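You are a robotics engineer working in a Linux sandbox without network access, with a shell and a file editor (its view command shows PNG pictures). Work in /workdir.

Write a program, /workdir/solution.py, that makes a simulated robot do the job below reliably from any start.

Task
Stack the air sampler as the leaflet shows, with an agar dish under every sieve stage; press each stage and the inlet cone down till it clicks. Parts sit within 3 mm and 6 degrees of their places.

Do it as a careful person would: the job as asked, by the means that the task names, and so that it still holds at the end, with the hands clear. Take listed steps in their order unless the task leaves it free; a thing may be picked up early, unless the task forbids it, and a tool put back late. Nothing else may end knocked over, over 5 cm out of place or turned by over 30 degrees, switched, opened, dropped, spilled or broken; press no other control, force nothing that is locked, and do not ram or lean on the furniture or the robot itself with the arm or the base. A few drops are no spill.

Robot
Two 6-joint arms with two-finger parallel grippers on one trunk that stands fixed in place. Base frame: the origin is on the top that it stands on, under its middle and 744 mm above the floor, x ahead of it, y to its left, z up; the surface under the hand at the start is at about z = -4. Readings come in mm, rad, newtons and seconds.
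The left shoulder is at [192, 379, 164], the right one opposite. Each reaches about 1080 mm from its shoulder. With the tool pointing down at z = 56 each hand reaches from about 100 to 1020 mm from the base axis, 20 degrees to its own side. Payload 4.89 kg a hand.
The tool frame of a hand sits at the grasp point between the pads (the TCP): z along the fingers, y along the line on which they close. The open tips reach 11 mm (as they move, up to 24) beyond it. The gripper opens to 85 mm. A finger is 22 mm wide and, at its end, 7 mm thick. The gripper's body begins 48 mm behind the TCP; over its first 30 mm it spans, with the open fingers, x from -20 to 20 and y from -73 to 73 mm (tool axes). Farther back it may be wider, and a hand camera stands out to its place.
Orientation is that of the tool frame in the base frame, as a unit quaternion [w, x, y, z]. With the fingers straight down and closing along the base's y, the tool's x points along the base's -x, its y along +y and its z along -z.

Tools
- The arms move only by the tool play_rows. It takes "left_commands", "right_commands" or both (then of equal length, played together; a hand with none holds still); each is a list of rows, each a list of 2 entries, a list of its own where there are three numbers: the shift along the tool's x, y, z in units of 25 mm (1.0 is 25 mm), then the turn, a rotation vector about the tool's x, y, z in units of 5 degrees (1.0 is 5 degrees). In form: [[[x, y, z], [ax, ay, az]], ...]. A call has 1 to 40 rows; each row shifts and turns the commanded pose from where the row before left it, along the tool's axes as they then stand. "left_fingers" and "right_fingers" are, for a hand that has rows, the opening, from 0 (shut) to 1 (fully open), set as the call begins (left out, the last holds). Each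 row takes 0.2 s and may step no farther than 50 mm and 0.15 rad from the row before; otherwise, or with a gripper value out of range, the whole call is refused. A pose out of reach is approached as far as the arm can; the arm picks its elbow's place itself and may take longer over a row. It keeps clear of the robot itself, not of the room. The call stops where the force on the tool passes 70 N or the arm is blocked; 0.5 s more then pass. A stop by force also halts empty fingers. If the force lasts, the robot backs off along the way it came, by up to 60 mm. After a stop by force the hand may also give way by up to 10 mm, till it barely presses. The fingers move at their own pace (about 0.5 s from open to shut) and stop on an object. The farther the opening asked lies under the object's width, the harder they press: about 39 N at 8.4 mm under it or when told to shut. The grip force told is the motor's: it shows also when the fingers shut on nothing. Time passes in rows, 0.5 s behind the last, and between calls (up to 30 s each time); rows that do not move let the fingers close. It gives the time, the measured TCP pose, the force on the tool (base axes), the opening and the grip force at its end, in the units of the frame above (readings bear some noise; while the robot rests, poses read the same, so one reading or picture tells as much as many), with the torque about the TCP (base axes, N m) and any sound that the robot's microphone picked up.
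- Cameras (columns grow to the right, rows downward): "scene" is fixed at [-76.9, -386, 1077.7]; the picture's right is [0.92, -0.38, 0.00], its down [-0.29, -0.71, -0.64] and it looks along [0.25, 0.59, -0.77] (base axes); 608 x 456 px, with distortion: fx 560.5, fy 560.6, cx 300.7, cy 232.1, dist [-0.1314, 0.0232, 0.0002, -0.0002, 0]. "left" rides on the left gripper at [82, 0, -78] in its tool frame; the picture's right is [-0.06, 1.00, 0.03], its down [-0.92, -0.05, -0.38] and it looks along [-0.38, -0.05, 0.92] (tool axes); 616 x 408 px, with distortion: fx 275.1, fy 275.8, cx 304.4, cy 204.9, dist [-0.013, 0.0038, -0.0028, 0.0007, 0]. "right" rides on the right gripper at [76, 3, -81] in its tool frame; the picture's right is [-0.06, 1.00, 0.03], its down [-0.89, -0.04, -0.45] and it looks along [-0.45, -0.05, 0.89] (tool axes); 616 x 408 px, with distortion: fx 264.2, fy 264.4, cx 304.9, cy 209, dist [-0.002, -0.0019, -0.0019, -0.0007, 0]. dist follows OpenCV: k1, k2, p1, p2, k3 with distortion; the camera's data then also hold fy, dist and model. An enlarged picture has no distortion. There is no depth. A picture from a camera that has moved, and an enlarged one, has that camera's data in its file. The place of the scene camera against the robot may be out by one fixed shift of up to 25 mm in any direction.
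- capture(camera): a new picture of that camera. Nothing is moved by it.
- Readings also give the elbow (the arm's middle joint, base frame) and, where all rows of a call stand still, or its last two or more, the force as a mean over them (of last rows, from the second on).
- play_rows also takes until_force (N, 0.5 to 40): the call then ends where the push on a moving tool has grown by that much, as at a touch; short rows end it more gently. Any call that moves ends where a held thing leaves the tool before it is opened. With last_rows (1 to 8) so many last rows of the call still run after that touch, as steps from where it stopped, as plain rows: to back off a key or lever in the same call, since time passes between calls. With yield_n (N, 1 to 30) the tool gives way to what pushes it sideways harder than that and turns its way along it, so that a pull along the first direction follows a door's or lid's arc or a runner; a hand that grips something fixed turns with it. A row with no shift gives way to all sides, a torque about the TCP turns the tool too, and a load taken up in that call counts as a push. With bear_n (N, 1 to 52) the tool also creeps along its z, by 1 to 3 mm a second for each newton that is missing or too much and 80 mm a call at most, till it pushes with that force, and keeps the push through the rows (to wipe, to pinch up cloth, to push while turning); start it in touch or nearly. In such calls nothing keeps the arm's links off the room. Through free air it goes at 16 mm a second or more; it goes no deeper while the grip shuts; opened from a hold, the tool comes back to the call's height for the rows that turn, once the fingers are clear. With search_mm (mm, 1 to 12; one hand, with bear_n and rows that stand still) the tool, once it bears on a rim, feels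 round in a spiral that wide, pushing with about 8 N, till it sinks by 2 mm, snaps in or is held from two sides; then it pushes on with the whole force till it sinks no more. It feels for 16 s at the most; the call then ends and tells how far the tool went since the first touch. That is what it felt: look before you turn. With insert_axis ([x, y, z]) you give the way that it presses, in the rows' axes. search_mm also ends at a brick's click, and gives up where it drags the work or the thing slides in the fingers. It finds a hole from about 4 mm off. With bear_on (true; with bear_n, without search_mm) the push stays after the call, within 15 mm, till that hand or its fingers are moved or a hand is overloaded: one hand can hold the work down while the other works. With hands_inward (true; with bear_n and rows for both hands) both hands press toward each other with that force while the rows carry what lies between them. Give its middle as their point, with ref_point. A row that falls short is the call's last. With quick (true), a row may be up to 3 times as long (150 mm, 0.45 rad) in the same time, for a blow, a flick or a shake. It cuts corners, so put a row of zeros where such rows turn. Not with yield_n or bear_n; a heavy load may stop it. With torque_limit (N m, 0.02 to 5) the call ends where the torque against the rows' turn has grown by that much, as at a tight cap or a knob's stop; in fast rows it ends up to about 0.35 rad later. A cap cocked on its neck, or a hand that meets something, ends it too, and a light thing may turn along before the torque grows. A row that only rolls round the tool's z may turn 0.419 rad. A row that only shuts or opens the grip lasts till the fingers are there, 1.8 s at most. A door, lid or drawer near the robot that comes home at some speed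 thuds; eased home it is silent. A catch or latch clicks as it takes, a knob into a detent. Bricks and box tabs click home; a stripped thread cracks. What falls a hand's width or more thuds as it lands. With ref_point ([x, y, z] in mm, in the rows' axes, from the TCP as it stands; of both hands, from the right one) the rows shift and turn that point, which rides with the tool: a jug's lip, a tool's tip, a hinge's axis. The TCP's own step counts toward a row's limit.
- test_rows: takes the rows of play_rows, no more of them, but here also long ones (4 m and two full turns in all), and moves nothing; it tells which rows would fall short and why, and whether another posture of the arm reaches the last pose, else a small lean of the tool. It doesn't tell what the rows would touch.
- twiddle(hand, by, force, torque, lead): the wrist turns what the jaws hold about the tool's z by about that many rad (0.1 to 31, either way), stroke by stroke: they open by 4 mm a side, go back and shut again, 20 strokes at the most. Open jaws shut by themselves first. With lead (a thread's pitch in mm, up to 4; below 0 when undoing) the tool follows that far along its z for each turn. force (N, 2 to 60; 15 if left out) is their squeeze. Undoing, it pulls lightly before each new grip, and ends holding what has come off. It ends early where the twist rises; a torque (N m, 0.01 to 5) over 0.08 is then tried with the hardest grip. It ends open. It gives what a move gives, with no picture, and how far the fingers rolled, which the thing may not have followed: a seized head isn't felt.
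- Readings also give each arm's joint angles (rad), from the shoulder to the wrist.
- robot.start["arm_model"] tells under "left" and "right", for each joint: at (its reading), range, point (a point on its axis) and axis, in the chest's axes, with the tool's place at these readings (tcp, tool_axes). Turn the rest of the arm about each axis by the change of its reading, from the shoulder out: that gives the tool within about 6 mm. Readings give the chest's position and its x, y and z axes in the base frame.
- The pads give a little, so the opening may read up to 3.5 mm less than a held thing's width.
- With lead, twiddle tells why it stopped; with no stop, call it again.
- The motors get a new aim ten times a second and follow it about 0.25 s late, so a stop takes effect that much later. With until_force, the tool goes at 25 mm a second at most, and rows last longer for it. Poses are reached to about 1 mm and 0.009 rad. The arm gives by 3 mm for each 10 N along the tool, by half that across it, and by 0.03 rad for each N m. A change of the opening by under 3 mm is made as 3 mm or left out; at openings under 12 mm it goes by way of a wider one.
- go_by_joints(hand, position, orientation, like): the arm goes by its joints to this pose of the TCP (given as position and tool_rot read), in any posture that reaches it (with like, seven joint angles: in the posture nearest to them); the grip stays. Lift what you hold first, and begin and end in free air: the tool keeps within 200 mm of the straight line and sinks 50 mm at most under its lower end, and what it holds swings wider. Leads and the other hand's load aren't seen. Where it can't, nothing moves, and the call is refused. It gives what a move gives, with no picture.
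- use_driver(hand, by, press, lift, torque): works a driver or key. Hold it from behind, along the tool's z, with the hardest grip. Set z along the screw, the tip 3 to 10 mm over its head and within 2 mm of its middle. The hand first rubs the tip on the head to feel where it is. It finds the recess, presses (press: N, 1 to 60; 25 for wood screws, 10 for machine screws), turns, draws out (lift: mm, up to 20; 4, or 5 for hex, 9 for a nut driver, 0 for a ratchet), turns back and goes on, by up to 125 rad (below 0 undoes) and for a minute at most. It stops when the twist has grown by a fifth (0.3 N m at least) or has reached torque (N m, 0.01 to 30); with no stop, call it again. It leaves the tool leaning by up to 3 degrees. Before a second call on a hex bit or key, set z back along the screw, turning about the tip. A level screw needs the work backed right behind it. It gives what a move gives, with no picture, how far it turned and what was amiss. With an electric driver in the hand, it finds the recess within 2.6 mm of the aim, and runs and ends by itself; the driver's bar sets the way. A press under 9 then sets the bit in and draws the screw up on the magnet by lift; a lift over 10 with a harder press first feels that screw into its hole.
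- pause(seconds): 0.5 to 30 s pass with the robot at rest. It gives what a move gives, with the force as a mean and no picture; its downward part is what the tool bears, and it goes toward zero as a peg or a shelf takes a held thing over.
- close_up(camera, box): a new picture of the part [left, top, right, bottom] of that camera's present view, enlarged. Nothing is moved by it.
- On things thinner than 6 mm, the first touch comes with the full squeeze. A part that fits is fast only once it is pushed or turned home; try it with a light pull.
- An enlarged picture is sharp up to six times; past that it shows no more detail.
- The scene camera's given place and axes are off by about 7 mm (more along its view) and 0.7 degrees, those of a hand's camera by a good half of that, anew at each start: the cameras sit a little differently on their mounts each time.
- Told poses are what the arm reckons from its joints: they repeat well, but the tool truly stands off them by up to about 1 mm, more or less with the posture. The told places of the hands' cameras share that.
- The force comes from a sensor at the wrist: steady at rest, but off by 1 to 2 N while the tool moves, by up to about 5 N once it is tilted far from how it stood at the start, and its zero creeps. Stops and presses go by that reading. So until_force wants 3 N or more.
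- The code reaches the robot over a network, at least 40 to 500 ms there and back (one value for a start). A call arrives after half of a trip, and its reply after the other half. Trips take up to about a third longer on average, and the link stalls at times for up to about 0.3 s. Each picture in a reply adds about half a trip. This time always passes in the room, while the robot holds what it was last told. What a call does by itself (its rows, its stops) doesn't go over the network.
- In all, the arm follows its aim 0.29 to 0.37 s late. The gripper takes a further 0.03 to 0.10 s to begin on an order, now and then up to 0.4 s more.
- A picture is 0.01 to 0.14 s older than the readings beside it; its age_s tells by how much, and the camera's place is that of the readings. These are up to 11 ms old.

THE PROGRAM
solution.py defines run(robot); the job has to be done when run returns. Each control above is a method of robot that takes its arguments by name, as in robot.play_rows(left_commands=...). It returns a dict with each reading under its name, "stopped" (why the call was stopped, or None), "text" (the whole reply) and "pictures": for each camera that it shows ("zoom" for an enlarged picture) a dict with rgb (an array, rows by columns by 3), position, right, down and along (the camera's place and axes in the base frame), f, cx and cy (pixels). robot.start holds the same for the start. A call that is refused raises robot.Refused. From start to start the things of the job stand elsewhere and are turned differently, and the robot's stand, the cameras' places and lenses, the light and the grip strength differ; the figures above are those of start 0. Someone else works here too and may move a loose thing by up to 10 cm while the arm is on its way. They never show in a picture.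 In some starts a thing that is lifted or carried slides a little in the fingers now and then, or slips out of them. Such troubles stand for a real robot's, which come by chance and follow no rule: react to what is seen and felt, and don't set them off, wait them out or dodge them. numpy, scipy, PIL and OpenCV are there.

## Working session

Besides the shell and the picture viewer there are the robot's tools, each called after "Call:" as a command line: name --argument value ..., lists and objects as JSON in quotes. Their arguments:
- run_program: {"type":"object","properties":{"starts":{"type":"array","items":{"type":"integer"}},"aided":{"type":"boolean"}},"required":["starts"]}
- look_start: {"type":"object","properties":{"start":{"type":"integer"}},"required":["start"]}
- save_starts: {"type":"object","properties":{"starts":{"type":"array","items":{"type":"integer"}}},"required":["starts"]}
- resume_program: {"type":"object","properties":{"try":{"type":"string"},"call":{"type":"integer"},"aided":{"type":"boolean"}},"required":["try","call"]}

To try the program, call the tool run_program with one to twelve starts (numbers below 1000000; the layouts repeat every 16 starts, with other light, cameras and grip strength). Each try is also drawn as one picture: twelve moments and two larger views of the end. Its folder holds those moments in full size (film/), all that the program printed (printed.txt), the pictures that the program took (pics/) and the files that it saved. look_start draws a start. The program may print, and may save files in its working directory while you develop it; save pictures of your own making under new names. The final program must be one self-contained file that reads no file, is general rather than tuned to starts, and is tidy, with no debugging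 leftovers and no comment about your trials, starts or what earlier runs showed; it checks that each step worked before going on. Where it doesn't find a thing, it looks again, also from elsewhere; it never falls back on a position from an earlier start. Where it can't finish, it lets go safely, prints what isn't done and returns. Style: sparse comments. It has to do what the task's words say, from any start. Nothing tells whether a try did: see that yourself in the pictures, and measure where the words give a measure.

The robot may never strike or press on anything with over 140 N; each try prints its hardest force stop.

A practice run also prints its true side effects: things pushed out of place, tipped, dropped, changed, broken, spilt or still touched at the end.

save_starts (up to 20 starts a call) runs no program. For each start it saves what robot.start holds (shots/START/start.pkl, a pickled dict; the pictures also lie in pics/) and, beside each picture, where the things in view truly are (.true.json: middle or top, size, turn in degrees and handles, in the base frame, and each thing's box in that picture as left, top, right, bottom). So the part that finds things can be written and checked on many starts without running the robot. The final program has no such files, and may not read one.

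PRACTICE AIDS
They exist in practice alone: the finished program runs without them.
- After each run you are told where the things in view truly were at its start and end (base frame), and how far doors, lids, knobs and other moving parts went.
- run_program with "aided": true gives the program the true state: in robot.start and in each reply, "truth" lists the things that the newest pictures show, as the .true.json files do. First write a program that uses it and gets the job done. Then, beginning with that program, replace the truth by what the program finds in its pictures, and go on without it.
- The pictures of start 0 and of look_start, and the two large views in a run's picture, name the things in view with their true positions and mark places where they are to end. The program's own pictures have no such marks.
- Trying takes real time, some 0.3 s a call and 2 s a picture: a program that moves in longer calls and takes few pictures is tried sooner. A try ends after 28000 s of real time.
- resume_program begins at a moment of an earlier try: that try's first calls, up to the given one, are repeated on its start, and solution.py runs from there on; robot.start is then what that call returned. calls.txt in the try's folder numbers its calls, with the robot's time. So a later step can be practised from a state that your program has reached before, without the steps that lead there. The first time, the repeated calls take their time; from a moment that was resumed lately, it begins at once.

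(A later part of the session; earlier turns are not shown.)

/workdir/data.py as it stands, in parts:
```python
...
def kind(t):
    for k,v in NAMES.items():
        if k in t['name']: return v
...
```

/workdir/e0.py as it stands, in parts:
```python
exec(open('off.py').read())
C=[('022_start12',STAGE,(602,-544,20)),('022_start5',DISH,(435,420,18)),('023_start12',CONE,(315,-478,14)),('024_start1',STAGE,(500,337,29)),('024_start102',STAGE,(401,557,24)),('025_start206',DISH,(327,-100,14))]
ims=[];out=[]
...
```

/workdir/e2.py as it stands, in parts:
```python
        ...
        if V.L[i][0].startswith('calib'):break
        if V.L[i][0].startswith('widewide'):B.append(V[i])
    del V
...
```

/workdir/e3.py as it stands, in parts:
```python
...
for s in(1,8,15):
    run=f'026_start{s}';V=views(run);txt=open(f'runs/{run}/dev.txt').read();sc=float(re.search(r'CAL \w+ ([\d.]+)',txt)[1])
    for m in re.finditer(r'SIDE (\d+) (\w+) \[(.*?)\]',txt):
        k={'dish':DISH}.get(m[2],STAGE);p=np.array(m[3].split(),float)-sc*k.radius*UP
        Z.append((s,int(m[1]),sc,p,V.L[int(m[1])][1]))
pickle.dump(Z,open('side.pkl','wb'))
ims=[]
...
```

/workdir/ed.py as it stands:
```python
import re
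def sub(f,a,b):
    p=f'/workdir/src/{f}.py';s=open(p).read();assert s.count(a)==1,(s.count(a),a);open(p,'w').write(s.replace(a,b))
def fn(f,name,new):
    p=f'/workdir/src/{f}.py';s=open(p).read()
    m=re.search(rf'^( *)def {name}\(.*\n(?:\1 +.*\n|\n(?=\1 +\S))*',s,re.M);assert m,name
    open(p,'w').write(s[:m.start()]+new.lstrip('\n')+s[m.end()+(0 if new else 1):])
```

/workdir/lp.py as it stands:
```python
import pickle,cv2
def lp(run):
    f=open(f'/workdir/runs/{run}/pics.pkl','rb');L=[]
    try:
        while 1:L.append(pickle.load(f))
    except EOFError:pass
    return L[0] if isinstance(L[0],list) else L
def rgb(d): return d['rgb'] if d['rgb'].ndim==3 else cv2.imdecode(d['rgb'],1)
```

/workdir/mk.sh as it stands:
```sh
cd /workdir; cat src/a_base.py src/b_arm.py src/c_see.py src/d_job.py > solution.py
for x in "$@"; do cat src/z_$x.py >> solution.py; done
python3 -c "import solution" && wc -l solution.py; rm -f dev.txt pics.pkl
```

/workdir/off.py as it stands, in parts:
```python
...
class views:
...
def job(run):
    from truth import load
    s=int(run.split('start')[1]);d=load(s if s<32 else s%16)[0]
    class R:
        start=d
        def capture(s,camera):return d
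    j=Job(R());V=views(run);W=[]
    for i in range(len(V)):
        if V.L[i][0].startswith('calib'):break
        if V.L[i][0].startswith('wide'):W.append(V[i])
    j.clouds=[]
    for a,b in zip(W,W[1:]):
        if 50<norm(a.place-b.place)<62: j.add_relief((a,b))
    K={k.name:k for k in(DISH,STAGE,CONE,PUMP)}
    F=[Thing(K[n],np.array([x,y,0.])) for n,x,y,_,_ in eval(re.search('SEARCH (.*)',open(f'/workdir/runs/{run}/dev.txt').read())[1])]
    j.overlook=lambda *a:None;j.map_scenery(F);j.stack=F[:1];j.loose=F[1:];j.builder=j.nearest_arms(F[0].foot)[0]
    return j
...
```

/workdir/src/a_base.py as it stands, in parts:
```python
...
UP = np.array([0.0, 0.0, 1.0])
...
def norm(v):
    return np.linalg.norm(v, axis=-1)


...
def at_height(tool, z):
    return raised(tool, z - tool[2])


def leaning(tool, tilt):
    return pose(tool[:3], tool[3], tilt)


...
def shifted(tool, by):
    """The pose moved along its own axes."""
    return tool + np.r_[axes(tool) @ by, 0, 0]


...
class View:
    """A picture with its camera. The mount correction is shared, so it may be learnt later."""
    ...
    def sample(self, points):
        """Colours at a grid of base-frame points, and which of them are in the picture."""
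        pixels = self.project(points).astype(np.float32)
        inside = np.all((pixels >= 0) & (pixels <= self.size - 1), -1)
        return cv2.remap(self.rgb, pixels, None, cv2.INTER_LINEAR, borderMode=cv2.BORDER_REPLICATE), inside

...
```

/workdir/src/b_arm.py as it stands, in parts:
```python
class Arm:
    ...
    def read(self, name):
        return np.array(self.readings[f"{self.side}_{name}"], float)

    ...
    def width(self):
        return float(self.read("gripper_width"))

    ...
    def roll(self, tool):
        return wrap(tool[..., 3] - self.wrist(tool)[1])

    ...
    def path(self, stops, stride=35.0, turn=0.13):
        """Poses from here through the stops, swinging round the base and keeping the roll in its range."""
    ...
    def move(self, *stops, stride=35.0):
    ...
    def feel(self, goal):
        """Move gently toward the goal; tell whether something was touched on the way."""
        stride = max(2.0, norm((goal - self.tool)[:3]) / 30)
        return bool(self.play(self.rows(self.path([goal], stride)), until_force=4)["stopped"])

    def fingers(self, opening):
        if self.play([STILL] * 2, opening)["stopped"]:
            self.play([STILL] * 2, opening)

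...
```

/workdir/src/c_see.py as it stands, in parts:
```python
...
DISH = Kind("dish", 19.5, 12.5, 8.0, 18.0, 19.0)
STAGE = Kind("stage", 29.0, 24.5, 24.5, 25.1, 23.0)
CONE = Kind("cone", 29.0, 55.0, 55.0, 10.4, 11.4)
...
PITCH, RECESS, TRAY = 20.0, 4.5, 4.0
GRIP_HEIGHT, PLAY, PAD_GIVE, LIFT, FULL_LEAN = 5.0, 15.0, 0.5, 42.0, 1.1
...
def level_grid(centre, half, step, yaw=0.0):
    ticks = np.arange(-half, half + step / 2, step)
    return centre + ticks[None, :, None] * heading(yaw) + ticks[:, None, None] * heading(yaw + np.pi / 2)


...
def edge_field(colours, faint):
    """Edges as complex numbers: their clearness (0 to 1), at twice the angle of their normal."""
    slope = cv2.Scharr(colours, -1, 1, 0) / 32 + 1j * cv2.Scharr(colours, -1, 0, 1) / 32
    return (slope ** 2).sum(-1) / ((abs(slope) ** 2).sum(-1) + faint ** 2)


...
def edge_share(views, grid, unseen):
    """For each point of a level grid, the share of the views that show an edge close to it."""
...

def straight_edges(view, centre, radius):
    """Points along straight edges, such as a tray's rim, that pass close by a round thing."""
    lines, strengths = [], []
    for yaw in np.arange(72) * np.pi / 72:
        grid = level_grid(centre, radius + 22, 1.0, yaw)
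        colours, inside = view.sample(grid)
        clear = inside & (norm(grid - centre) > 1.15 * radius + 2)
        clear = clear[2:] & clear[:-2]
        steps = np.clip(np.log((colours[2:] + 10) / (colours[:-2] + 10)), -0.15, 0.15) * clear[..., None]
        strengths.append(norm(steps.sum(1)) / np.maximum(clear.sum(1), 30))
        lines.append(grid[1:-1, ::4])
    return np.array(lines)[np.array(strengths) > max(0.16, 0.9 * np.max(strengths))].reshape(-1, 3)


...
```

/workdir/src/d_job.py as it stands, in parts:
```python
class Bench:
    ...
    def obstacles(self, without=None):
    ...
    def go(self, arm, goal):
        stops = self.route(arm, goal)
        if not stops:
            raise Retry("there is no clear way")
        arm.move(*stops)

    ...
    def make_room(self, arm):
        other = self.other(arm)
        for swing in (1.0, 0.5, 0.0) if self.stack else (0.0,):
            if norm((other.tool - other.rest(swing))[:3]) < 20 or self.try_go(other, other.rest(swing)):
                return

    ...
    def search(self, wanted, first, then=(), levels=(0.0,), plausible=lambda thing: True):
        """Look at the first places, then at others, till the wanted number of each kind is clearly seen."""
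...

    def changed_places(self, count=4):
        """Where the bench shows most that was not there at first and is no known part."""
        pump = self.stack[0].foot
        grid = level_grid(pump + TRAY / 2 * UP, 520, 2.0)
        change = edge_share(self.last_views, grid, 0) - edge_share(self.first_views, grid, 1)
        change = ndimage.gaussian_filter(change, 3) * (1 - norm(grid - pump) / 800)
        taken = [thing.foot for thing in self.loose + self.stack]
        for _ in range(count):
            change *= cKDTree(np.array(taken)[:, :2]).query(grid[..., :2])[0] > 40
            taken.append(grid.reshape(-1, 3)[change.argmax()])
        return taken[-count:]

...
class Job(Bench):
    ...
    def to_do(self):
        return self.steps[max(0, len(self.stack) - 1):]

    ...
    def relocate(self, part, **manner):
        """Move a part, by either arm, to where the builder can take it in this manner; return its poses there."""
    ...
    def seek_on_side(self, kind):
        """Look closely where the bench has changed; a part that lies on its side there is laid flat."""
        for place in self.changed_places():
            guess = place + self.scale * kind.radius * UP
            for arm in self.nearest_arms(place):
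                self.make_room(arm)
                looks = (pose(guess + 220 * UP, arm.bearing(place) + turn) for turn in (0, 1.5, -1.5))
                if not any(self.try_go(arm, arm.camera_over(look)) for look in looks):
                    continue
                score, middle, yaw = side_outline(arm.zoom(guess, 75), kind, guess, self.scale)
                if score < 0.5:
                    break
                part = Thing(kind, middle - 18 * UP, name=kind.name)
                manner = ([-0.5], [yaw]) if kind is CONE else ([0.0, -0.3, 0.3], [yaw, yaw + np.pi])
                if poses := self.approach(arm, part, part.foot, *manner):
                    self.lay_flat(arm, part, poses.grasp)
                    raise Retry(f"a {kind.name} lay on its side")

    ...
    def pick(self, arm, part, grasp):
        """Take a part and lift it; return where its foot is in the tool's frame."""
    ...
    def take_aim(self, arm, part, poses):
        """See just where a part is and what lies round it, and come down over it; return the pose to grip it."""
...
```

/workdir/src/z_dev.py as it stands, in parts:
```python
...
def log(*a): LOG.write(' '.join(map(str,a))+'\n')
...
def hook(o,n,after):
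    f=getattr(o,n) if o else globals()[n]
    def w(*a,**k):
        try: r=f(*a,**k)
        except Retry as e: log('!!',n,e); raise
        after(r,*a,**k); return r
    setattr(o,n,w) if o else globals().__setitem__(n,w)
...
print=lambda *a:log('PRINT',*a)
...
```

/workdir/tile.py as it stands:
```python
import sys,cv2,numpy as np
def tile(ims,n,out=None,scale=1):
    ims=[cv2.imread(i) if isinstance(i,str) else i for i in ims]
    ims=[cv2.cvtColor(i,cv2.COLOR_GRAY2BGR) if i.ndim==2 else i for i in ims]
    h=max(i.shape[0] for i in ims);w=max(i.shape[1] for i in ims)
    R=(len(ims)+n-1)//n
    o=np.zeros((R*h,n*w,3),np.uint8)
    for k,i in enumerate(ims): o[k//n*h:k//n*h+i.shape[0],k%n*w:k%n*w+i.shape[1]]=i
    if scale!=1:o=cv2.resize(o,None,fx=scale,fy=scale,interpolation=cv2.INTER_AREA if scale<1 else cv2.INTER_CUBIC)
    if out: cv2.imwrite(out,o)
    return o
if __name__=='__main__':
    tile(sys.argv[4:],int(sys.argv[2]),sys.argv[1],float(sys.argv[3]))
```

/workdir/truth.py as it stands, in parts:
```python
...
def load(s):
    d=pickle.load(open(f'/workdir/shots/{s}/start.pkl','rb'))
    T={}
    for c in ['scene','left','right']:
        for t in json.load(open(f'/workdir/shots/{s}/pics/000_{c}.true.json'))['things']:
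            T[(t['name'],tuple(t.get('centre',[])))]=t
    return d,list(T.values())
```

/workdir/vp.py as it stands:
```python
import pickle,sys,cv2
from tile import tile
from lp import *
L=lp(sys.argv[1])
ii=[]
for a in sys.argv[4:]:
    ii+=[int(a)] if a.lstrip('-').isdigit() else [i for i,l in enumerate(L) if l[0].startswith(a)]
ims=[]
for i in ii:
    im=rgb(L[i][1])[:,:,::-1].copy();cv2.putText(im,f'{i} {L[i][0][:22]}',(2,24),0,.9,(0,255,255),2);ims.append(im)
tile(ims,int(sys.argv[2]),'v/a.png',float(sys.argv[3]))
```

View /workdir/v/a.png

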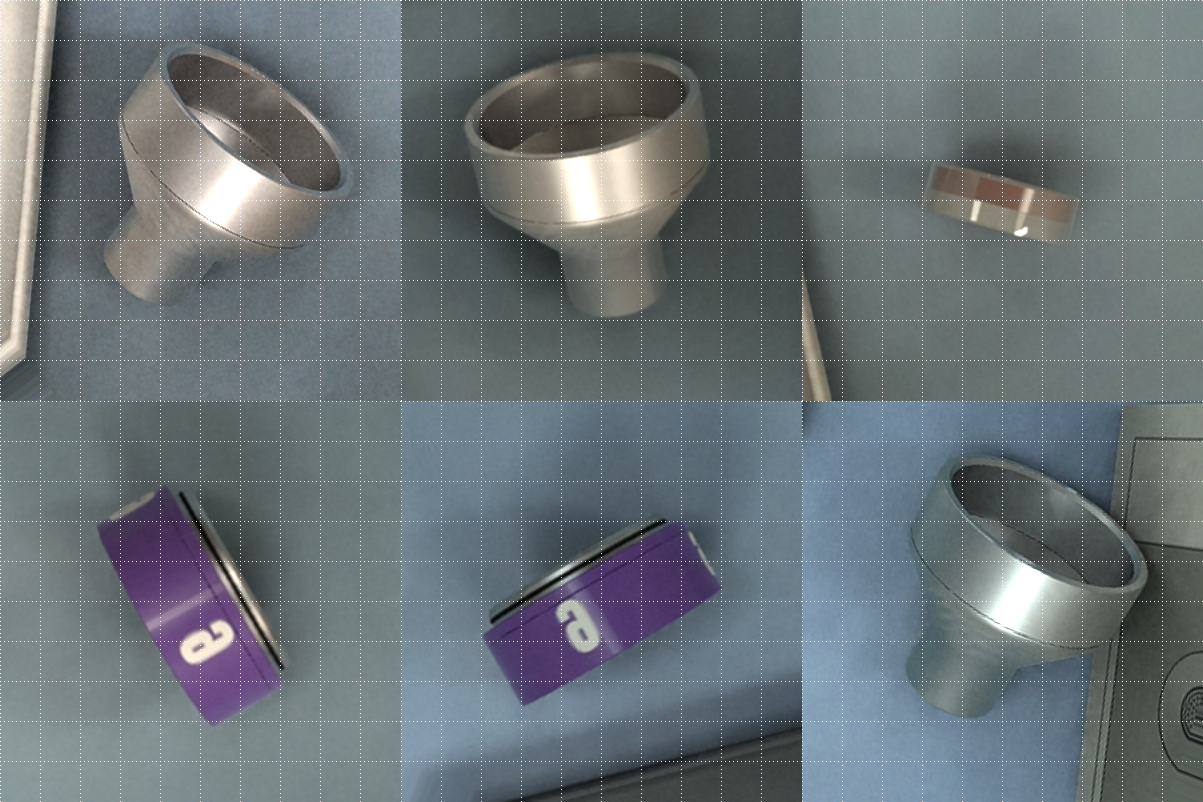

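```bash
cd /workdir && cat > e4.py <<'E'
exec(open('off.py').read())
def side_outline(view, kind, guess, scale, slack=30,blur=1.0,faint=1.0):
    grid = level_grid(guess, slack + 45, 1.0)
    lines = edge_field(cv2.GaussianBlur(view.sample(grid)[0], (0, 0), blur), faint)
    half = {DISH: [5.5 + 18.5j, -5.5 + 18.5j], STAGE: [10 + 29j, -10 + 29j],
            CONE: [21 + 8j, 17 + 22j, 9 + 30j, -9 + 29j, -25 + 13j, -39 + 12j]}[kind]
    matches = []
    for yaw in np.arange(60) * np.pi / 30:
        corners, sides = scale * np.exp(1j * yaw) * np.r_[half, np.conj(half[::-1])], []
        for a, b in zip(corners, np.roll(corners, 1)):
            along = -(lines * np.exp(-2j * np.angle(b - a))).real
            offsets = np.linspace(a, b, 16)[2:-2]
            sides.append(np.mean([np.roll(along, (-round(p.imag), -round(p.real)), (0, 1)) for p in offsets], 0))
        fit = (np.min(sides, 0) + np.mean(sides, 0)) / 2 * (norm(grid - guess) < slack)
        matches.append((fit.max(), grid.reshape(-1, 3)[fit.argmax()], yaw))
    return max(matches, key=lambda match: match[0])
for s,i,sc,p,d in pickle.load(open('side.pkl','rb')):
    t={(1,107):'cone 539,60',(1,75):'cone 539,60',(8,92):'cone 445,250',(15,94):'cone 521,-252',(8,94):'dish 481,54',(8,113):'stage 89,729',(15,93):'stage 193,47',(15,95):'stage 193,47',(1,76):'leaf',(1,91):'pump',(8,110):'upcone'}.get((s,i))
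    if not t:continue
    v=View.__new__(View);v.__dict__.update(d);v.rgb=rgb(d).astype(np.float32);o=[]
    for kw in(dict(blur=1,faint=1),dict(blur=1.4,faint=1),dict(blur=1.2,faint=.5)):
        for k in(DISH,STAGE,CONE):
            f,m,y=side_outline(v,k,p+sc*k.radius*UP,sc,**kw);o.append(f'{f:.2f}'+(f'*({m[0]:.0f},{m[1]:.0f},{y:.1f})' if t.startswith(k.name) else ''))
        o.append('|')
    print(t,*o)
E
python3 e4.py
```

```text
cone 539,60 0.58 0.60 0.34*(523,56,3.0) | 0.56 0.56 0.37*(547,67,0.9) | 0.60 0.62 0.39*(523,56,3.0) |
leaf 0.54 0.46 0.23 | 0.60 0.50 0.29 | 0.55 0.49 0.26 |
pump 0.35 0.42 0.26 | 0.27 0.36 0.22 | 0.45 0.48 0.26 |
cone 539,60 0.49 0.52 0.44*(548,51,5.3) | 0.52 0.53 0.46*(549,52,5.3) | 0.57 0.53 0.49*(549,52,5.3) |
cone 445,250 0.58 0.58 0.37*(442,236,1.4) | 0.58 0.57 0.37*(436,251,2.8) | 0.60 0.62 0.46*(426,253,2.8) |
dish 481,54 0.70*(487,45,1.9) 0.31 0.22 | 0.71*(486,45,1.9) 0.33 0.22 | 0.74*(486,44,1.9) 0.39 0.30 |
upcone 0.37 0.33 0.18 | 0.40 0.33 0.18 | 0.44 0.45 0.21 |
stage 89,729 0.53 0.72*(87,732,2.6) 0.26 | 0.55 0.68*(87,732,2.6) 0.27 | 0.59 0.72*(87,732,5.8) 0.33 |
stage 193,47 0.59 0.77*(192,50,1.0) 0.37 | 0.56 0.75*(192,51,1.0) 0.39 | 0.66 0.78*(191,50,1.0) 0.48 |
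cone 521,-252 0.51 0.69 0.43*(525,-261,5.2) | 0.45 0.70 0.42*(527,-265,4.7) | 0.52 0.72 0.45*(525,-261,5.2) |
stage 193,47 0.52 0.85*(193,51,4.2) 0.41 | 0.51 0.83*(193,51,1.0) 0.44 | 0.57 0.85*(193,51,4.2) 0.51 |
```

```bash
cd /workdir && cat > p31.py <<'E'
from ed import *
fn('c_see','side_outline','''
def side_outline(view, kind, guess, scale, slack=30):
    """Match the band of a part that lies on its side: the score, its middle, and the heading of its foot."""
    grid = level_grid(guess, slack + 40, 1.0)
    lines = edge_field(cv2.GaussianBlur(view.sample(grid)[0], (0, 0), 1.0), 1.0)
    t = np.linspace(-0.85, 0.85, 14)
    band, across = min(kind.height, PITCH) / 2 - 0.5, 1j * (kind.radius - 0.5)
    sag = 0.4 * kind.radius * np.sqrt(1 - t ** 2) * (kind is CONE)
    strokes = scale * np.array([band + sag + across * t, band - sag + across * t, -band - sag + across * t,
                                band * t + across, band * t - across])
    matches = []
    for yaw in np.arange(60) * np.pi / 30:
        points = strokes * np.exp(1j * yaw)
        normals = np.exp(-2j * np.angle(1j * np.gradient(points, axis=1)))
        fits = [(np.roll(lines, (-round(p.imag), -round(p.real)), (0, 1)) * normal).real
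                for p, normal in zip(points.flat, normals.flat)]
        fits = np.reshape(fits, points.shape + lines.shape).mean(1)
        fit = (fits.min(0) + fits.mean(0)) / 2 * (norm(grid - guess) < slack)
        matches.append((fit.max(), grid.reshape(-1, 3)[fit.argmax()], yaw))
    return max(matches, key=lambda match: match[0])
''')
E
python3 p31.py; cat > e4.py <<'E'
exec(open('off.py').read())
for s,i,sc,p,d in pickle.load(open('side.pkl','rb')):
    t={(1,107):'cone 539,60',(1,75):'cone 539,60',(1,108):'cone 539,60',(8,92):'cone 445,250',(8,91):'cone 445,250',(8,93):'cone 445,250',(15,94):'cone 521,-252',(15,92):'cone 521,-252',(8,94):'dish 481,54',(8,113):'stage 89,729',(15,93):'stage 193,47',(15,95):'stage 193,47',(1,76):'leaf',(1,91):'pump',(8,110):'upcone'}.get((s,i))
    if not t:continue
    v=View.__new__(View);v.__dict__.update(d);v.rgb=rgb(d).astype(np.float32);o=[]
    for k in(DISH,STAGE,CONE):
        f,m,y=side_outline(v,k,p+sc*k.radius*UP,sc);o.append(f'{f:.2f}'+(f'*({m[0]:.0f},{m[1]:.0f},{y:.1f})' if t.startswith(k.name) else ''))
    print(t,p[:2],*o)
E
python3 e4.py
```

```text
cone 539,60 [524.9  81.2] 0.45 0.49 0.48*(529,53,0.7)
leaf [526.9 543.2] 0.44 0.51 0.42
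pump [336.9 427.2] 0.36 0.38 0.28
cone 539,60 [560.9  63.2] 0.45 0.48 0.69*(548,45,5.3)
cone 539,60 [526.9  41.2] 0.59 0.53 0.71*(549,45,5.4)
cone 445,250 [439.78 265.75] 0.39 0.55 0.46*(437,237,1.6)
cone 445,250 [425.78 227.75] 0.54 0.55 0.82*(443,236,4.5)
cone 445,250 [465.78 231.75] 0.45 0.52 0.78*(442,236,4.5)
dish 481,54 [475.78  53.75] 0.63*(487,45,1.9) 0.34 0.29
upcone [449.78 273.75] 0.37 0.27 0.39
stage 89,729 [ 91.78 711.75] 0.41 0.63*(87,732,5.8) 0.52
cone 521,-252 [ 503.48 -236.08] 0.39 0.51 0.39*(516,-247,0.6)
stage 193,47 [215.48  35.92] 0.60 0.68*(192,50,1.0) 0.51
cone 521,-252 [ 509.48 -276.08] 0.44 0.64 0.72*(526,-264,5.2)
stage 193,47 [175.48  33.92] 0.49 0.78*(193,51,1.0) 0.52
```

```bash
cd /workdir && cat > p32.py <<'E'
from ed import *
fn('d_job','changed_places','''
    def changed_places(self, radius, count=5):
        """Where the bench shows most of about this size that was not there at first and is no known part."""
        pump = self.stack[0].foot
        grid = level_grid(pump + TRAY / 2 * UP, 520, 2.0)
        change = edge_share(self.last_views, grid, 0) - edge_share(self.first_views, grid, 1)
        change = ndimage.gaussian_filter(np.maximum(change, 0) ** 2, radius / 4) * (1 - norm(grid - pump) / 800)
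        change[cKDTree(self.obstacles().data[:, :2]).query(grid[..., :2])[0] < 15] = 0
        change[change < ndimage.maximum_filter(change, 35)] = 0
        return grid.reshape(-1, 3)[np.argsort(-change, None)[:count]]
''')
sub('d_job','self.changed_places()','self.changed_places(kind.radius)')
sub('d_job','if score < 0.5:','if score < 0.55:')
E
python3 p32.py; cat > e5.py <<'E'
exec(open('off.py').read())
C=[('022_start12',STAGE,(602,-544),0),('022_start5',DISH,(435,420),0),('023_start12',CONE,(315,-478),0),('024_start1',STAGE,(500,337),0),('024_start102',STAGE,(401,557),0),('025_start206',DISH,(327,-100),0),
('026_start1',DISH,(138,140),75),('026_start1',STAGE,(663,656),91),('026_start1',CONE,(548,45),105),('026_start8',DISH,(487,45),91),('026_start8',STAGE,(87,732),101),('026_start15',STAGE,(193,50),79),('026_start15',CONE,(526,-264),92)]
for run,k,p,e in C:
    s=int(run.split('start')[1]);j=job(run);V=views(run);B=[]
    for t in j.stack+j.loose:t.foot[2]=-3
    for i in range(len(V)):
        if V.L[i][0].startswith('calib'):break
        if V.L[i][0].startswith('widewide'):B.append(V[i])
    j.first_views=B[-16:];j.last_views=[V[i] for i in [i for i in range(e or len(V)) if V.L[i][0].startswith('widewide')][-16:]]
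    print(run,k.name,norm(j.changed_places(k.radius,8)[:,:2]-p).round())
E
python3 e5.py
```

```text
022_start12 stage [ 19. 514. 602. 507. 451. 389. 424. 329.]
022_start5 dish [374. 159. 255. 124.  36. 331. 664. 481.]
023_start12 cone [ 18. 150. 208. 226. 614. 275. 198. 469.]
024_start1 stage [ 10. 463. 393. 244. 323. 272. 259. 447.]
024_start102 stage [  4. 251. 368. 823. 684. 336. 340. 290.]
025_start206 dish [  6. 654. 638. 455. 351. 407. 645. 305.]
026_start1 dish [397. 559.   9. 396. 524. 349. 305. 618.]
026_start1 stage [604. 740. 176. 487. 421. 756. 554. 530.]
026_start1 cone [ 25. 430. 502. 584. 515. 599. 680. 316.]
026_start8 dish [220.   8. 782. 569. 952. 590. 561. 836.]
026_start8 stage [598.   7. 788. 159. 426. 375. 187. 224.]
026_start15 stage [  7. 441. 265. 572. 515. 551. 225. 421.]
026_start15 cone [453.  17. 164. 304. 235. 272. 626. 639.]
```

```bash
cd /workdir && python3 -c "
from ed import *
sub('c_see','scale, slack=30)','scale, slack=35)')" && cat > src/z_edge.py <<'E'

def stand(r,j):
    a=j.builder
    if len(j.to_do) in(12,3,1):
        name=j.to_do[0][1];p=[p for p in j.loose if p.name==name][0]
        try:
            j.make_room(a)
            poses=j.relocate(p,tilts=[FULL_LEAN],swing=-np.pi/2)
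            j.pick(a,p,j.take_aim(a,p,poses))
            j.go(a,leaning(a.tool,FULL_LEAN-np.pi/2));a.feel(at_height(a.tool,p.foot[2]+12));a.fingers(j.width(p)+14);a.load=None
            a.move(shifted(a.tool,[0,0,-70]));j.tried.pop();log('STOOD',name)
        except Retry as e: log('STANDFAIL',e)
        j.unsure=True
hook(Job,'add_next',stand)
E
sh mk.sh dev edge
```

```text
1341 solution.py
```

Call:
run_program --starts '[0,8,12,7]' --aided true

```text
start 0: the program ran to its end; ended at 1613 s after 1386 calls; force stops 0; side effects: none; picture: runs/027_start0/film.png
truly, at the start (base frame, mm): small agar dish middle [231.0, 171.0, 6.0], turned -31.0 degrees; small agar dish middle [234.0, 66.0, 6.0], turned -69.0 degrees; small agar dish middle [305.0, 161.0, 6.0], turned 96.0 degrees; small agar dish middle [285.0, 86.0, 6.0], turned -93.0 degrees; small agar dish middle [361.0, 152.0, 6.0], turned -155.0 degrees; small agar dish middle [352.0, 82.0, 6.0], turned -168.0 degrees; purple sieve stage middle [189.0, 688.0, 12.0], turned 115.0 degrees; blue sieve stage middle [391.0, 681.0, 12.0], turned -75.0 degrees; green sieve stage middle [294.0, 787.0, 12.0], turned 34.0 degrees; yellow sieve stage middle [299.0, 654.0, 12.0], turned 142.0 degrees; orange sieve stage middle [502.0, 780.0, 7.0], turned -148.0 degrees; red sieve stage middle [195.0, 756.0, 12.0], turned -115.0 degrees; inlet cone middle [439.0, 110.0, 26.0], turned -164.0 degrees; teal t-shirt middle [475.0, 1067.0, 45.0], its own corners (two of the hem, then the upper outer ends) [[320.0, 1013.0, 43.0], [315.0, 1105.0, 44.0], [414.0, 1164.0, 45.0], [425.0, 963.0, 44.0]], the middle of its top edge [291.0, 1057.0, 37.0], 28% lying open; folded teal t-shirt middle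 [461.0, 1062.0, 25.0], turned 94.0 degrees; sieve tray middle [287.0, 731.0, 3.0], turned -85.0 degrees
truly, at the end (base frame, mm): small agar dish middle [389.0, 251.0, 14.0], turned -30.0 degrees; purple sieve stage middle [325.0, 450.0, 63.0], turned 131.0 degrees; blue sieve stage middle [325.0, 450.0, 82.0], turned -91.0 degrees; green sieve stage middle [325.0, 450.0, 102.0], turned -12.0 degrees; yellow sieve stage middle [325.0, 450.0, 121.0], turned 81.0 degrees; orange sieve stage middle [325.0, 450.0, 140.0], turned -178.0 degrees; red sieve stage middle [195.0, 756.0, 12.0], turned -115.0 degrees; inlet cone middle [439.0, 110.0, 26.0], turned -164.0 degrees; agar tray middle [321.0, 121.0, 3.0], turned -91.0 degrees; air sampler pump middle [325.0, 450.0, 26.0], turned -112.0 degrees; sampler leaflet middle [588.0, 483.0, 123.0], turned -86.0 degrees

start 8: the program crashed; ended at 730 s after 600 calls; force stops 0; side effects: none; picture: runs/027_start8/film.png
truly, at the start (base frame, mm): small agar dish middle [191.0, 181.0, 6.0], turned 44.0 degrees; small agar dish middle [175.0, 67.0, 6.0], turned -155.0 degrees; small agar dish middle [259.0, 128.0, 6.0], turned 175.0 degrees; small agar dish middle [241.0, 37.0, 6.0], turned 31.0 degrees; small agar dish middle [339.0, 121.0, 6.0], turned -59.0 degrees; small agar dish middle [321.0, 22.0, 6.0], turned -112.0 degrees; purple sieve stage middle [253.0, 782.0, 12.0], turned 83.0 degrees; blue sieve stage middle [204.0, 693.0, 12.0], turned 120.0 degrees; green sieve stage middle [293.0, 671.0, 12.0], turned 180.0 degrees; yellow sieve stage middle [397.0, 629.0, 12.0], turned -59.0 degrees; orange sieve stage middle [546.0, 733.0, 8.0], turned 156.0 degrees; red sieve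 stage middle [333.0, 744.0, 12.0], turned 118.0 degrees; inlet cone middle [397.0, 77.0, 27.0], turned 82.0 degrees; teal t-shirt middle [568.0, 990.0, 46.0], its own corners (two of the hem, then the upper outer ends) [[407.0, 959.0, 44.0], [415.0, 1051.0, 45.0], [522.0, 1095.0, 45.0], [504.0, 895.0, 45.0]], the middle of its top edge [386.0, 1006.0, 37.0], 28% lying open; folded teal t-shirt middle [554.0, 988.0, 26.0], turned 86.0 degrees; sieve tray middle [328.0, 705.0, 4.0], turned -102.0 degrees
truly, at the end (base frame, mm): small agar dish middle [191.0, 181.0, 6.0], turned 44.0 degrees; purple sieve stage middle [330.0, 387.0, 64.0], turned -2.0 degrees; blue sieve stage middle [330.0, 387.0, 83.0], turned 0.0 degrees; green sieve stage middle [330.0, 387.0, 102.0], turned 134.0 degrees; yellow sieve stage middle [330.0, 387.0, 121.0], turned -73.0 degrees; orange sieve stage middle [330.0, 387.0, 141.0], turned 171.0 degrees; red sieve stage middle [333.0, 744.0, 12.0], turned 118.0 degrees; inlet cone middle [397.0, 77.0, 27.0], turned 82.0 degrees; air sampler pump middle [330.0, 387.0, 26.0], turned -120.0 degrees; sampler leaflet middle [603.0, 397.0, 123.0], turned -90.0 degrees; agar tray middle [276.0, 101.0, 4.0], turned -103.0 degrees; sieve tray middle [328.0, 705.0, 4.0], turned -102.0 degrees; fermenter controller middle [336.0, -511.0, 63.0], turned 86.0 degrees; blue plug middle [416.0, -728.0, 4.0], turned 175.0 degrees; yellow plug middle [449.0, -731.0, 4.0], turned 175.0 degrees; red plug middle [479.0, -734.0, 4.0], turned 175.0 degrees
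Traceback (most recent call last):
  File "solution.py", line 1310, in run
    try: _run(robot)
         ~~~~^^^^^^^
  File "solution.py", line 1262, in run
    job.run()
    ~~~~~~~^^
  File "solution.py", line 853, in run
    self.persist(self.add_next, 12)
    ~~~~~~~~~~~~^^^^^^^^^^^^^^^^^^^
  File "solution.py", line 860, in persist
    return step()
  File "solution.py", line 1281, in w
    after(r,*a,**k); return r
    ~~~~~^^^^^^^^^^
  File "solution.py", line 1332, in stand
    name=j.to_do[0][1];p=[p for p in j.loose if p.name==name][0]
                         ~~~~~~~~~~~~~~~~~~~~~~~~~~~~~~~~~~~~^^^
IndexError: list index out of range

start 12: the program ran to its end; ended at 1631 s after 5373 calls; force stops 0; side effects: none; picture: runs/027_start12/film.png
truly, at the start (base frame, mm): small agar dish middle [427.0, -216.0, 2.0], turned 118.0 degrees; small agar dish middle [346.0, -157.0, 2.0], turned -105.0 degrees; small agar dish middle [361.0, -252.0, 2.0], turned -170.0 degrees; small agar dish middle [292.0, -212.0, 2.0], turned -131.0 degrees; small agar dish middle [298.0, -328.0, 2.0], turned -101.0 degrees; small agar dish middle [245.0, -272.0, 2.0], turned 17.0 degrees; purple sieve stage middle [857.0, -624.0, 8.0], turned 130.0 degrees; blue sieve stage middle [695.0, -651.0, 8.0], turned -133.0 degrees; green sieve stage middle [787.0, -713.0, 8.0], turned 95.0 degrees; yellow sieve stage middle [651.0, -731.0, 8.0], turned 43.0 degrees; orange sieve stage middle [727.0, -799.0, 8.0], turned 73.0 degrees; red sieve stage middle [778.0, -566.0, 8.0], turned -149.0 degrees; inlet cone middle [245.0, -348.0, 22.0], turned 113.0 degrees; sampler leaflet middle [286.0, -630.0, 115.0], turned 132.0 degrees; agar tray middle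 [312.0, -256.0, 0.0], turned 139.0 degrees
truly, at the end (base frame, mm): small agar dish middle [427.0, -216.0, 2.0], turned 118.0 degrees; small agar dish middle [511.0, -497.0, 52.0], turned -150.0 degrees; small agar dish middle [361.0, -252.0, 2.0], turned -170.0 degrees; small agar dish middle [292.0, -212.0, 2.0], turned -131.0 degrees; small agar dish middle [298.0, -328.0, 2.0], turned -101.0 degrees; small agar dish middle [245.0, -272.0, 2.0], turned 17.0 degrees; purple sieve stage middle [707.0, -468.0, 20.0], turned 45.0 degrees; blue sieve stage middle [695.0, -651.0, 8.0], turned -133.0 degrees; green sieve stage middle [787.0, -713.0, 8.0], turned 95.0 degrees; yellow sieve stage middle [651.0, -731.0, 8.0], turned 43.0 degrees; orange sieve stage middle [727.0, -799.0, 8.0], turned 73.0 degrees; red sieve stage middle [778.0, -566.0, 8.0], turned -149.0 degrees; inlet cone middle [245.0, -348.0, 22.0], turned 113.0 degrees; sampler leaflet middle [286.0, -630.0, 115.0], turned 132.0 degrees; air sampler pump middle [511.0, -497.0, 22.0], turned 128.0 degrees

start 7: the program ran to its end; ended at 1552 s after 1291 calls; force stops 0; side effects: none; picture: runs/027_start7/film.png
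truly, at the start (base frame, mm): small agar dish middle [225.0, 121.0, 3.0], turned 158.0 degrees; small agar dish middle [228.0, 53.0, 3.0], turned -146.0 degrees; small agar dish middle [310.0, 150.0, 3.0], turned -18.0 degrees; small agar dish middle [304.0, 56.0, 3.0], turned -83.0 degrees; small agar dish middle [397.0, 122.0, 3.0], turned -174.0 degrees; small agar dish middle [387.0, 15.0, 3.0], turned -97.0 degrees; purple sieve stage middle [380.0, 645.0, 9.0], turned 86.0 degrees; blue sieve stage middle [332.0, 754.0, 9.0], turned -154.0 degrees; green sieve stage middle [283.0, 635.0, 9.0], turned 102.0 degrees; yellow sieve stage middle [471.0, 647.0, 9.0], turned 72.0 degrees; orange sieve stage middle [615.0, 644.0, 5.0], turned 54.0 degrees; red sieve stage middle [441.0, 734.0, 9.0], turned 53.0 degrees; inlet cone middle [461.0, 97.0, 24.0], turned -35.0 degrees; air sampler pump middle [411.0, 415.0, 23.0], turned -94.0 degrees; agar tray middle [341.0, 86.0, 0.0], turned -94.0 degrees; blue plug middle [525.0, -116.0, 1.0], turned 174.0 degrees
truly, at the end (base frame, mm): small agar dish middle [404.0, 269.0, 0.0], turned -141.0 degrees; purple sieve stage middle [411.0, 415.0, 60.0], turned -1.0 degrees; blue sieve stage middle [411.0, 415.0, 79.0], turned 145.0 degrees; green sieve stage middle [411.0, 415.0, 98.0], turned 32.0 degrees; yellow sieve stage middle [411.0, 415.0, 117.0], turned 42.0 degrees; orange sieve stage middle [411.0, 415.0, 136.0], turned -111.0 degrees; red sieve stage middle [442.0, 734.0, 9.0], turned 53.0 degrees; inlet cone middle [460.0, 103.0, 24.0], turned -34.0 degrees; air sampler pump middle [411.0, 415.0, 23.0], turned -94.0 degrees; fermenter controller middle [425.0, -542.0, 59.0], turned 38.0 degrees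; sampler leaflet middle [676.0, 358.0, 119.0], turned -98.0 degrees; agar tray middle [340.0, 91.0, 0.0], turned -93.0 degrees; blue plug middle [464.0, -713.0, 1.0], turned 174.0 degrees; yellow plug middle [497.0, -716.0, 1.0], turned 174.0 degrees
```

```bash
cd /workdir && for s in 0 8 12 7; do echo == $s; grep -E "^(STOOD|STANDFAIL|SIDE|PRINT|TRUE|BARE)" runs/027_start$s/dev.txt | grep -v leaflet | sed -E 's/array//; s/(\(0\.[0-9]{2})[0-9]*/\1/; s/([0-9]\.[0-9])[0-9]{4,}/\1/; s/ +/ /g; s/PRINT Trouble://' | awk '!/^SIDE/ || /\(0\.[5-9]/' | head -19 | cut -c1-90 | paste -sd'|'; done
```

```text
== 0
BARE [ 70.49 720.49 -3.56]|STOOD purple|TRUE purple sieve stage (50.0, 725.0, 24.0) 90|SIDE 48 stage [ 51.07 707.54 26.17] (0.60, ([ 47.07, 724.54, 26.17]), 2.9)|BARE [ 64.07 805.04 -3.56]| stopped in row 10 (left hand): the held thing left the tool; the commanded pose is now th|TRUE purple sieve stage (-23.0, 927.0, 7.0) 180|BARE [ 70.89 720.26 -3.56]| a stage lay upside down.|BARE [397.66 282.26 -3.56]|STOOD dish|TRUE small agar dish (389.0, 251.0, 14.0) 90|SIDE 126 dish [381.07 261.49 17.23] (0.78, ([388.07, 250.49, 17.23]), 1.0)|BARE [366.57 305.99 -3.56]| something is in the fingers' way.|SIDE 139 dish [383.07 261.49 17.23] (0.77, ([388.07, 250.49, 17.23]), 4.1)|BARE [374.57 307.99 -3.56]| something is in the fingers' way.|SIDE 156 dish [383.07 261.49 17.23] (0.82, ([388.07, 250.49, 17.23]), 1.0)
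== 8
BARE [107.55 718.01 -2.66]|STOOD purple|TRUE purple sieve stage (88.0, 726.0, 24.0) 90|SIDE 54 stage [ 89.86 723.6 26.82] (0.71, ([ 85.86, 727.6 , 26.82]), 2.6)|BARE [445.86 495.6 -2.66]| a stage lay on its side.
== 12
BARE [ 693.26 -441.31 -7.5 ]|STOOD purple|TRUE purple sieve stage (707.0, -468.0, 20.0) 90| no purple is to be seen.| no purple is to be seen.| no purple is to be seen.| no purple is to be seen.| no purple is to be seen.| no purple is to be seen.| no purple is to be seen.| no purple is to be seen.| no purple is to be seen.| no purple is to be seen.| no purple is to be seen.| no purple is to be seen.|PRINT Stopped, as a step keeps failing. Not stacked: purple, dish, blue, dish, green, dish
== 7
BARE [185.27 713.53 -4.84]|STOOD purple|TRUE purple sieve stage (168.0, 727.0, 21.0) 90|SIDE 44 stage [182.16 729.28 24.24] (0.58, ([166.16, 729.28, 24.24]), 2.4)|BARE [200.16 798.28 -4.84]| a stage lay on its side.| stopped in row 4 (left hand): the held thing left the tool; the commanded pose is now the|TRUE green sieve stage (347.0, 602.0, 14.0) 11|BARE [397.85 245.99 -4.84]|STOOD dish|TRUE small agar dish (372.0, 230.0, 12.0) 90|SIDE 118 dish [370.39 237.08 15.58] (0.89, ([371.39, 230.08, 15.58]), 0.5)|BARE [414.89 266.58 -4.84]| something is in the fingers' way.|SIDE 133 dish [370.39 235.08 15.58] (0.90, ([371.39, 230.08, 15.58]), 0.5)|BARE [412.89 266.58 -4.84]| something is in the fingers' way.|SIDE 146 dish [370.39 235.08 15.58] (0.90, ([371.39, 230.08, 15.58]), 0.5)|BARE [416.89 266.58 -4.84]
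```

```bash
cd /workdir && for s in 0 7; do grep -B3 -m1 "fingers' way" runs/027_start$s/dev.txt | tr -s ' ' | cut -c1-130; done; grep -E "^PRINT|^TRUE|lay_flat" runs/027_start7/dev.txt | grep -vE "move<|fingers<|NOREACH" | tail -14 | tr -s ' ' | cut -c1-110; grep -m6 -E "^(CHANGED|SIDE)" runs/027_start12/dev.txt | cut -c1-130; grep -E "^SEARCH" runs/027_start8/dev.txt | cut -c1-250; python3 vp.py 027_start0 3 0.5 126; cp v/a.png v/b.png;  python3 vp.py 027_start7 3 0.5 118; cp v/a.png v/c.png; python3 vp.py 027_start12 3 0.5 $(grep -m1 ^SIDE runs/027_start12/dev.txt | cut -d' ' -f2); python3 -c "
import cv2,numpy as np
cv2.imwrite('v/a.png',np.hstack([cv2.imread(f'v/{x}.png')[:200,:308] for x in 'bca']))"
```

```text
 898 l move<go<lay_flat 10 [388.3 251.3 102. 1.05 -0. ] F [-0.4 0.4 1.1] w 51.5 0.0 
APPR left dish [372.69 295.4 19.05 5.24 1.1 ]
 905 l feel<lay_flat<seek_on_side 31 {'until_force': 4} [388.8 251.1 31.2 1.04 0. ] F [-1.2 0.4 1.5] w 51.5 0.0 stopped in row 31 
!! add_next something is in the fingers' way
 828 l move<go<lay_flat 10 [372. 230. 100.4 0.53 0. ] F [-0.5 0.8 -0.7] w 50.8 0.0 
APPR left dish [414.89 254.27 17.81 4.71 1.1 ]
 836 l feel<lay_flat<seek_on_side 31 {'until_force': 4} [372.9 229.8 27.4 0.53 0. ] F [-0.7 1.3 -0.1] w 50.8 0.1 stopped in row 31
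!! add_next something is in the fingers' way
PRINT Trouble: something is in the fingers' way.
 1241 l feel<lay_flat<seek_on_side 31 {'until_force': 4} [370.3 230.6 27.7 0.53 0. ] F [-0.3 0.3 0.9] w 50.8 0
PRINT Trouble: something is in the fingers' way.
PRINT Trouble: the dish is out of reach.
 1357 l feel<lay_flat<seek_on_side 31 {'until_force': 4} [370.7 229.3 27.4 0.52 0.01] F [-0.1 0.2 1. ] w 50.8 
PRINT Trouble: something is in the fingers' way.
PRINT Trouble: the dish is out of reach.
 1468 l feel<lay_flat<seek_on_side 31 {'until_force': 4} [372.2 230.7 27.7 0.53 -0. ] F [-0.5 0.1 0.3] w 50.8 
PRINT Trouble: something is in the fingers' way.
 1528 l feel<lay_flat<seek_on_side 31 {'until_force': 4} [372.2 230.4 27.2 0.53 0. ] F [-0.2 1.1 2.8] w 50.8 0
 1531 l feel<grip<lay_flat 5 {'until_force': 4} [372.2 230.9 33.2 0.52 0.01] F [ 0.3 0.3 -1.1] w 37.3 20.2 
 1544 l feel<set_down<lay_flat 24 {'until_force': 4} [406.5 254.4 14.6 -1.57 1.1 ] F [-1.7 1.8 1.4] w 37.3 21.
PRINT Trouble: a dish lay on its side.
PRINT Stopped, as a step keeps failing. Not stacked: dish, red, cone.
CHANGED [[703.0, -463.0], [205.0, -325.0], [907.0, -41.0], [781.0, 17.0], [135.0, -479.0]]
SIDE 42 stage [ 702.99 -462.53   21.6 ] (0.4765028296939735, array([ 708.99, -469.53,   21.6 ]), 5.550147021341968)
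SIDE 43 stage [ 204.99 -324.53   21.6 ] (0.4728458530568289, array([ 234.99, -334.53,   21.6 ]), 2.0943951023931953)
SIDE 44 stage [780.99  17.47  21.6 ] (0.20254351118991115, array([794.99,   1.47,  21.6 ]), 0.0)
SIDE 45 stage [ 134.99 -478.53   21.6 ] (0.3409458915902569, array([ 102.99, -485.53,   21.6 ]), 3.1415926535897927)
CHANGED [[705.0, -461.0], [89.0, -409.0], [841.0, -927.0], [1009.0, -363.0], [321.0, -551.0]]
SEARCH [('pump', 327, 387, 0.97, 0), ('dish', 337, 121, 0.98, 0), ('dish', 170, 66, 0.97, 0), ('dish', 238, 35, 0.97, 0), ('dish', 318, 21, 0.97, 0), ('dish', 256, 129, 0.97, 0), ('stage', 249, 784, 0.99, 261), ('stage', 199, 694, 0.98, 217), ('stage
SEARCH [('stage', 290, 671, 0.98, 130), ('stage', 331, 743, 0.98, 354), ('stage', 202, 693, 0.98, 216), ('stage', 542, 733, 0.96, 16), ('stage', 396, 629, 0.96, 38)]
SEARCH [('stage', 203, 692, 0.98, 217), ('stage', 291, 671, 0.97, 129), ('stage', 331, 743, 0.96, 355), ('stage', 541, 730, 0.94, 16), ('stage', 394, 631, 0.94, 37), ('stage', 439, 511, 0.92, 245)]
```

View /workdir/v/a.png

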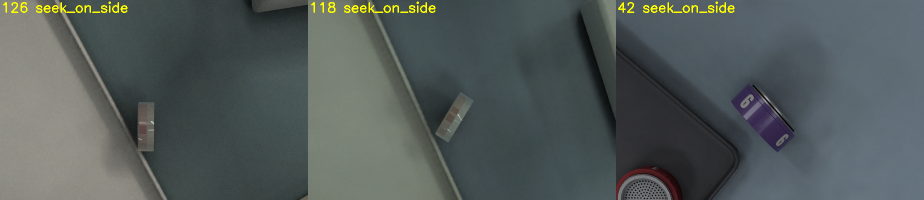

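```bash
cd /workdir && cat > e6.py <<'E'
exec(open('off.py').read())
import os
if not os.path.exists('side2.pkl'):
  Z=[]
  for run in sorted(glob.glob('runs/02[67]_*')):
    run=run[5:];V=views(run);txt=open(f'runs/{run}/dev.txt').read();sc=float(re.search(r'CAL \w+ ([\d.]+)',txt)[1]);done=[]
    T=[(m[1],np.array(eval(m[2]))) for m in re.finditer(r'TRUE (.*?) (\(.*?\)) (90|114|180)\b',txt)]
    for m in re.finditer(r'SIDE (\d+) (\w+) \[(.*?)\]',txt):
        k={'dish':DISH}.get(m[2],STAGE);p=np.array(m[3].split(),float)-sc*k.radius*UP
        if any(norm(p-q)<12 for q in done):continue
        done.append(p);d=[(norm((q-p)[:2]),n.split()[-1]) for n,q in T];d=min(d)
        if 30<d[0]<70:continue
        Z.append((d[1] if d[0]<=30 else '',sc,p,V.L[int(m[1])][1]))
  pickle.dump(Z,open('side2.pkl','wb'))
Z=pickle.load(open('side2.pkl','rb'))
src=open('src/c_see.py').read();src=src[src.index('def side_outline'):src.index('def straight_edges')]
for name,R in (('base',[]),('blur.6',[('(0, 0), 1.0), 1.0','(0, 0), 0.6), 1.5')]),('wide',[('(kind.radius - 0.5)','(kind.radius + 0.5)')]),('wide2',[('(kind.radius - 0.5)','(kind.radius + 1)'),('/ 2 - 0.5','/ 2')]),('wide2f',[('(kind.radius - 0.5)','(kind.radius + 1)'),('/ 2 - 0.5','/ 2'),('1.0), 1.0','1.0), 1.7')])):
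    s=src.replace('np.arange(60)','np.arange(30)')
    for a,b in R:assert a in s;s=s.replace(a,b)
    exec(s)
    for k in(DISH,STAGE):
        t,f=[],[]
        for n,sc,p,d in Z:
            if n not in('',k.name):continue
            v=View.__new__(View);v.__dict__.update(d);v.rgb=rgb(d).astype(np.float32)
            (t if n else f).append(side_outline(v,k,p+sc*k.radius*UP,sc)[0])
        print(name,k.name,np.sort(t),'false',len(f),np.sort(f)[::-1][:5])
E
python3 e6.py
```

```text
base dish [0.63 0.83 0.85] false 10 [0.5  0.42 0.42 0.36 0.34]
base stage [0.47 0.58 0.62 0.64 0.68 0.72 0.78] false 10 [0.61 0.48 0.47 0.38 0.36]
blur.6 dish [0.6  0.81 0.83] false 10 [0.46 0.37 0.35 0.35 0.35]
blur.6 stage [0.48 0.51 0.55 0.6  0.64 0.67 0.69] false 10 [0.54 0.46 0.43 0.36 0.35]
wide dish [0.64 0.75 0.93] false 10 [0.51 0.43 0.41 0.4  0.37]
wide stage [0.48 0.59 0.6  0.61 0.65 0.68 0.74] false 10 [0.6  0.47 0.45 0.43 0.36]
wide2 dish [0.64 0.72 0.88] false 10 [0.52 0.45 0.41 0.36 0.35]
wide2 stage [0.46 0.6  0.62 0.64 0.69 0.71 0.74] false 10 [0.48 0.47 0.45 0.43 0.37]
wide2f dish [0.57 0.71 0.87] false 10 [0.49 0.44 0.36 0.34 0.34]
wide2f stage [0.43 0.58 0.58 0.58 0.65 0.67 0.7 ] false 10 [0.46 0.43 0.42 0.35 0.29]
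```

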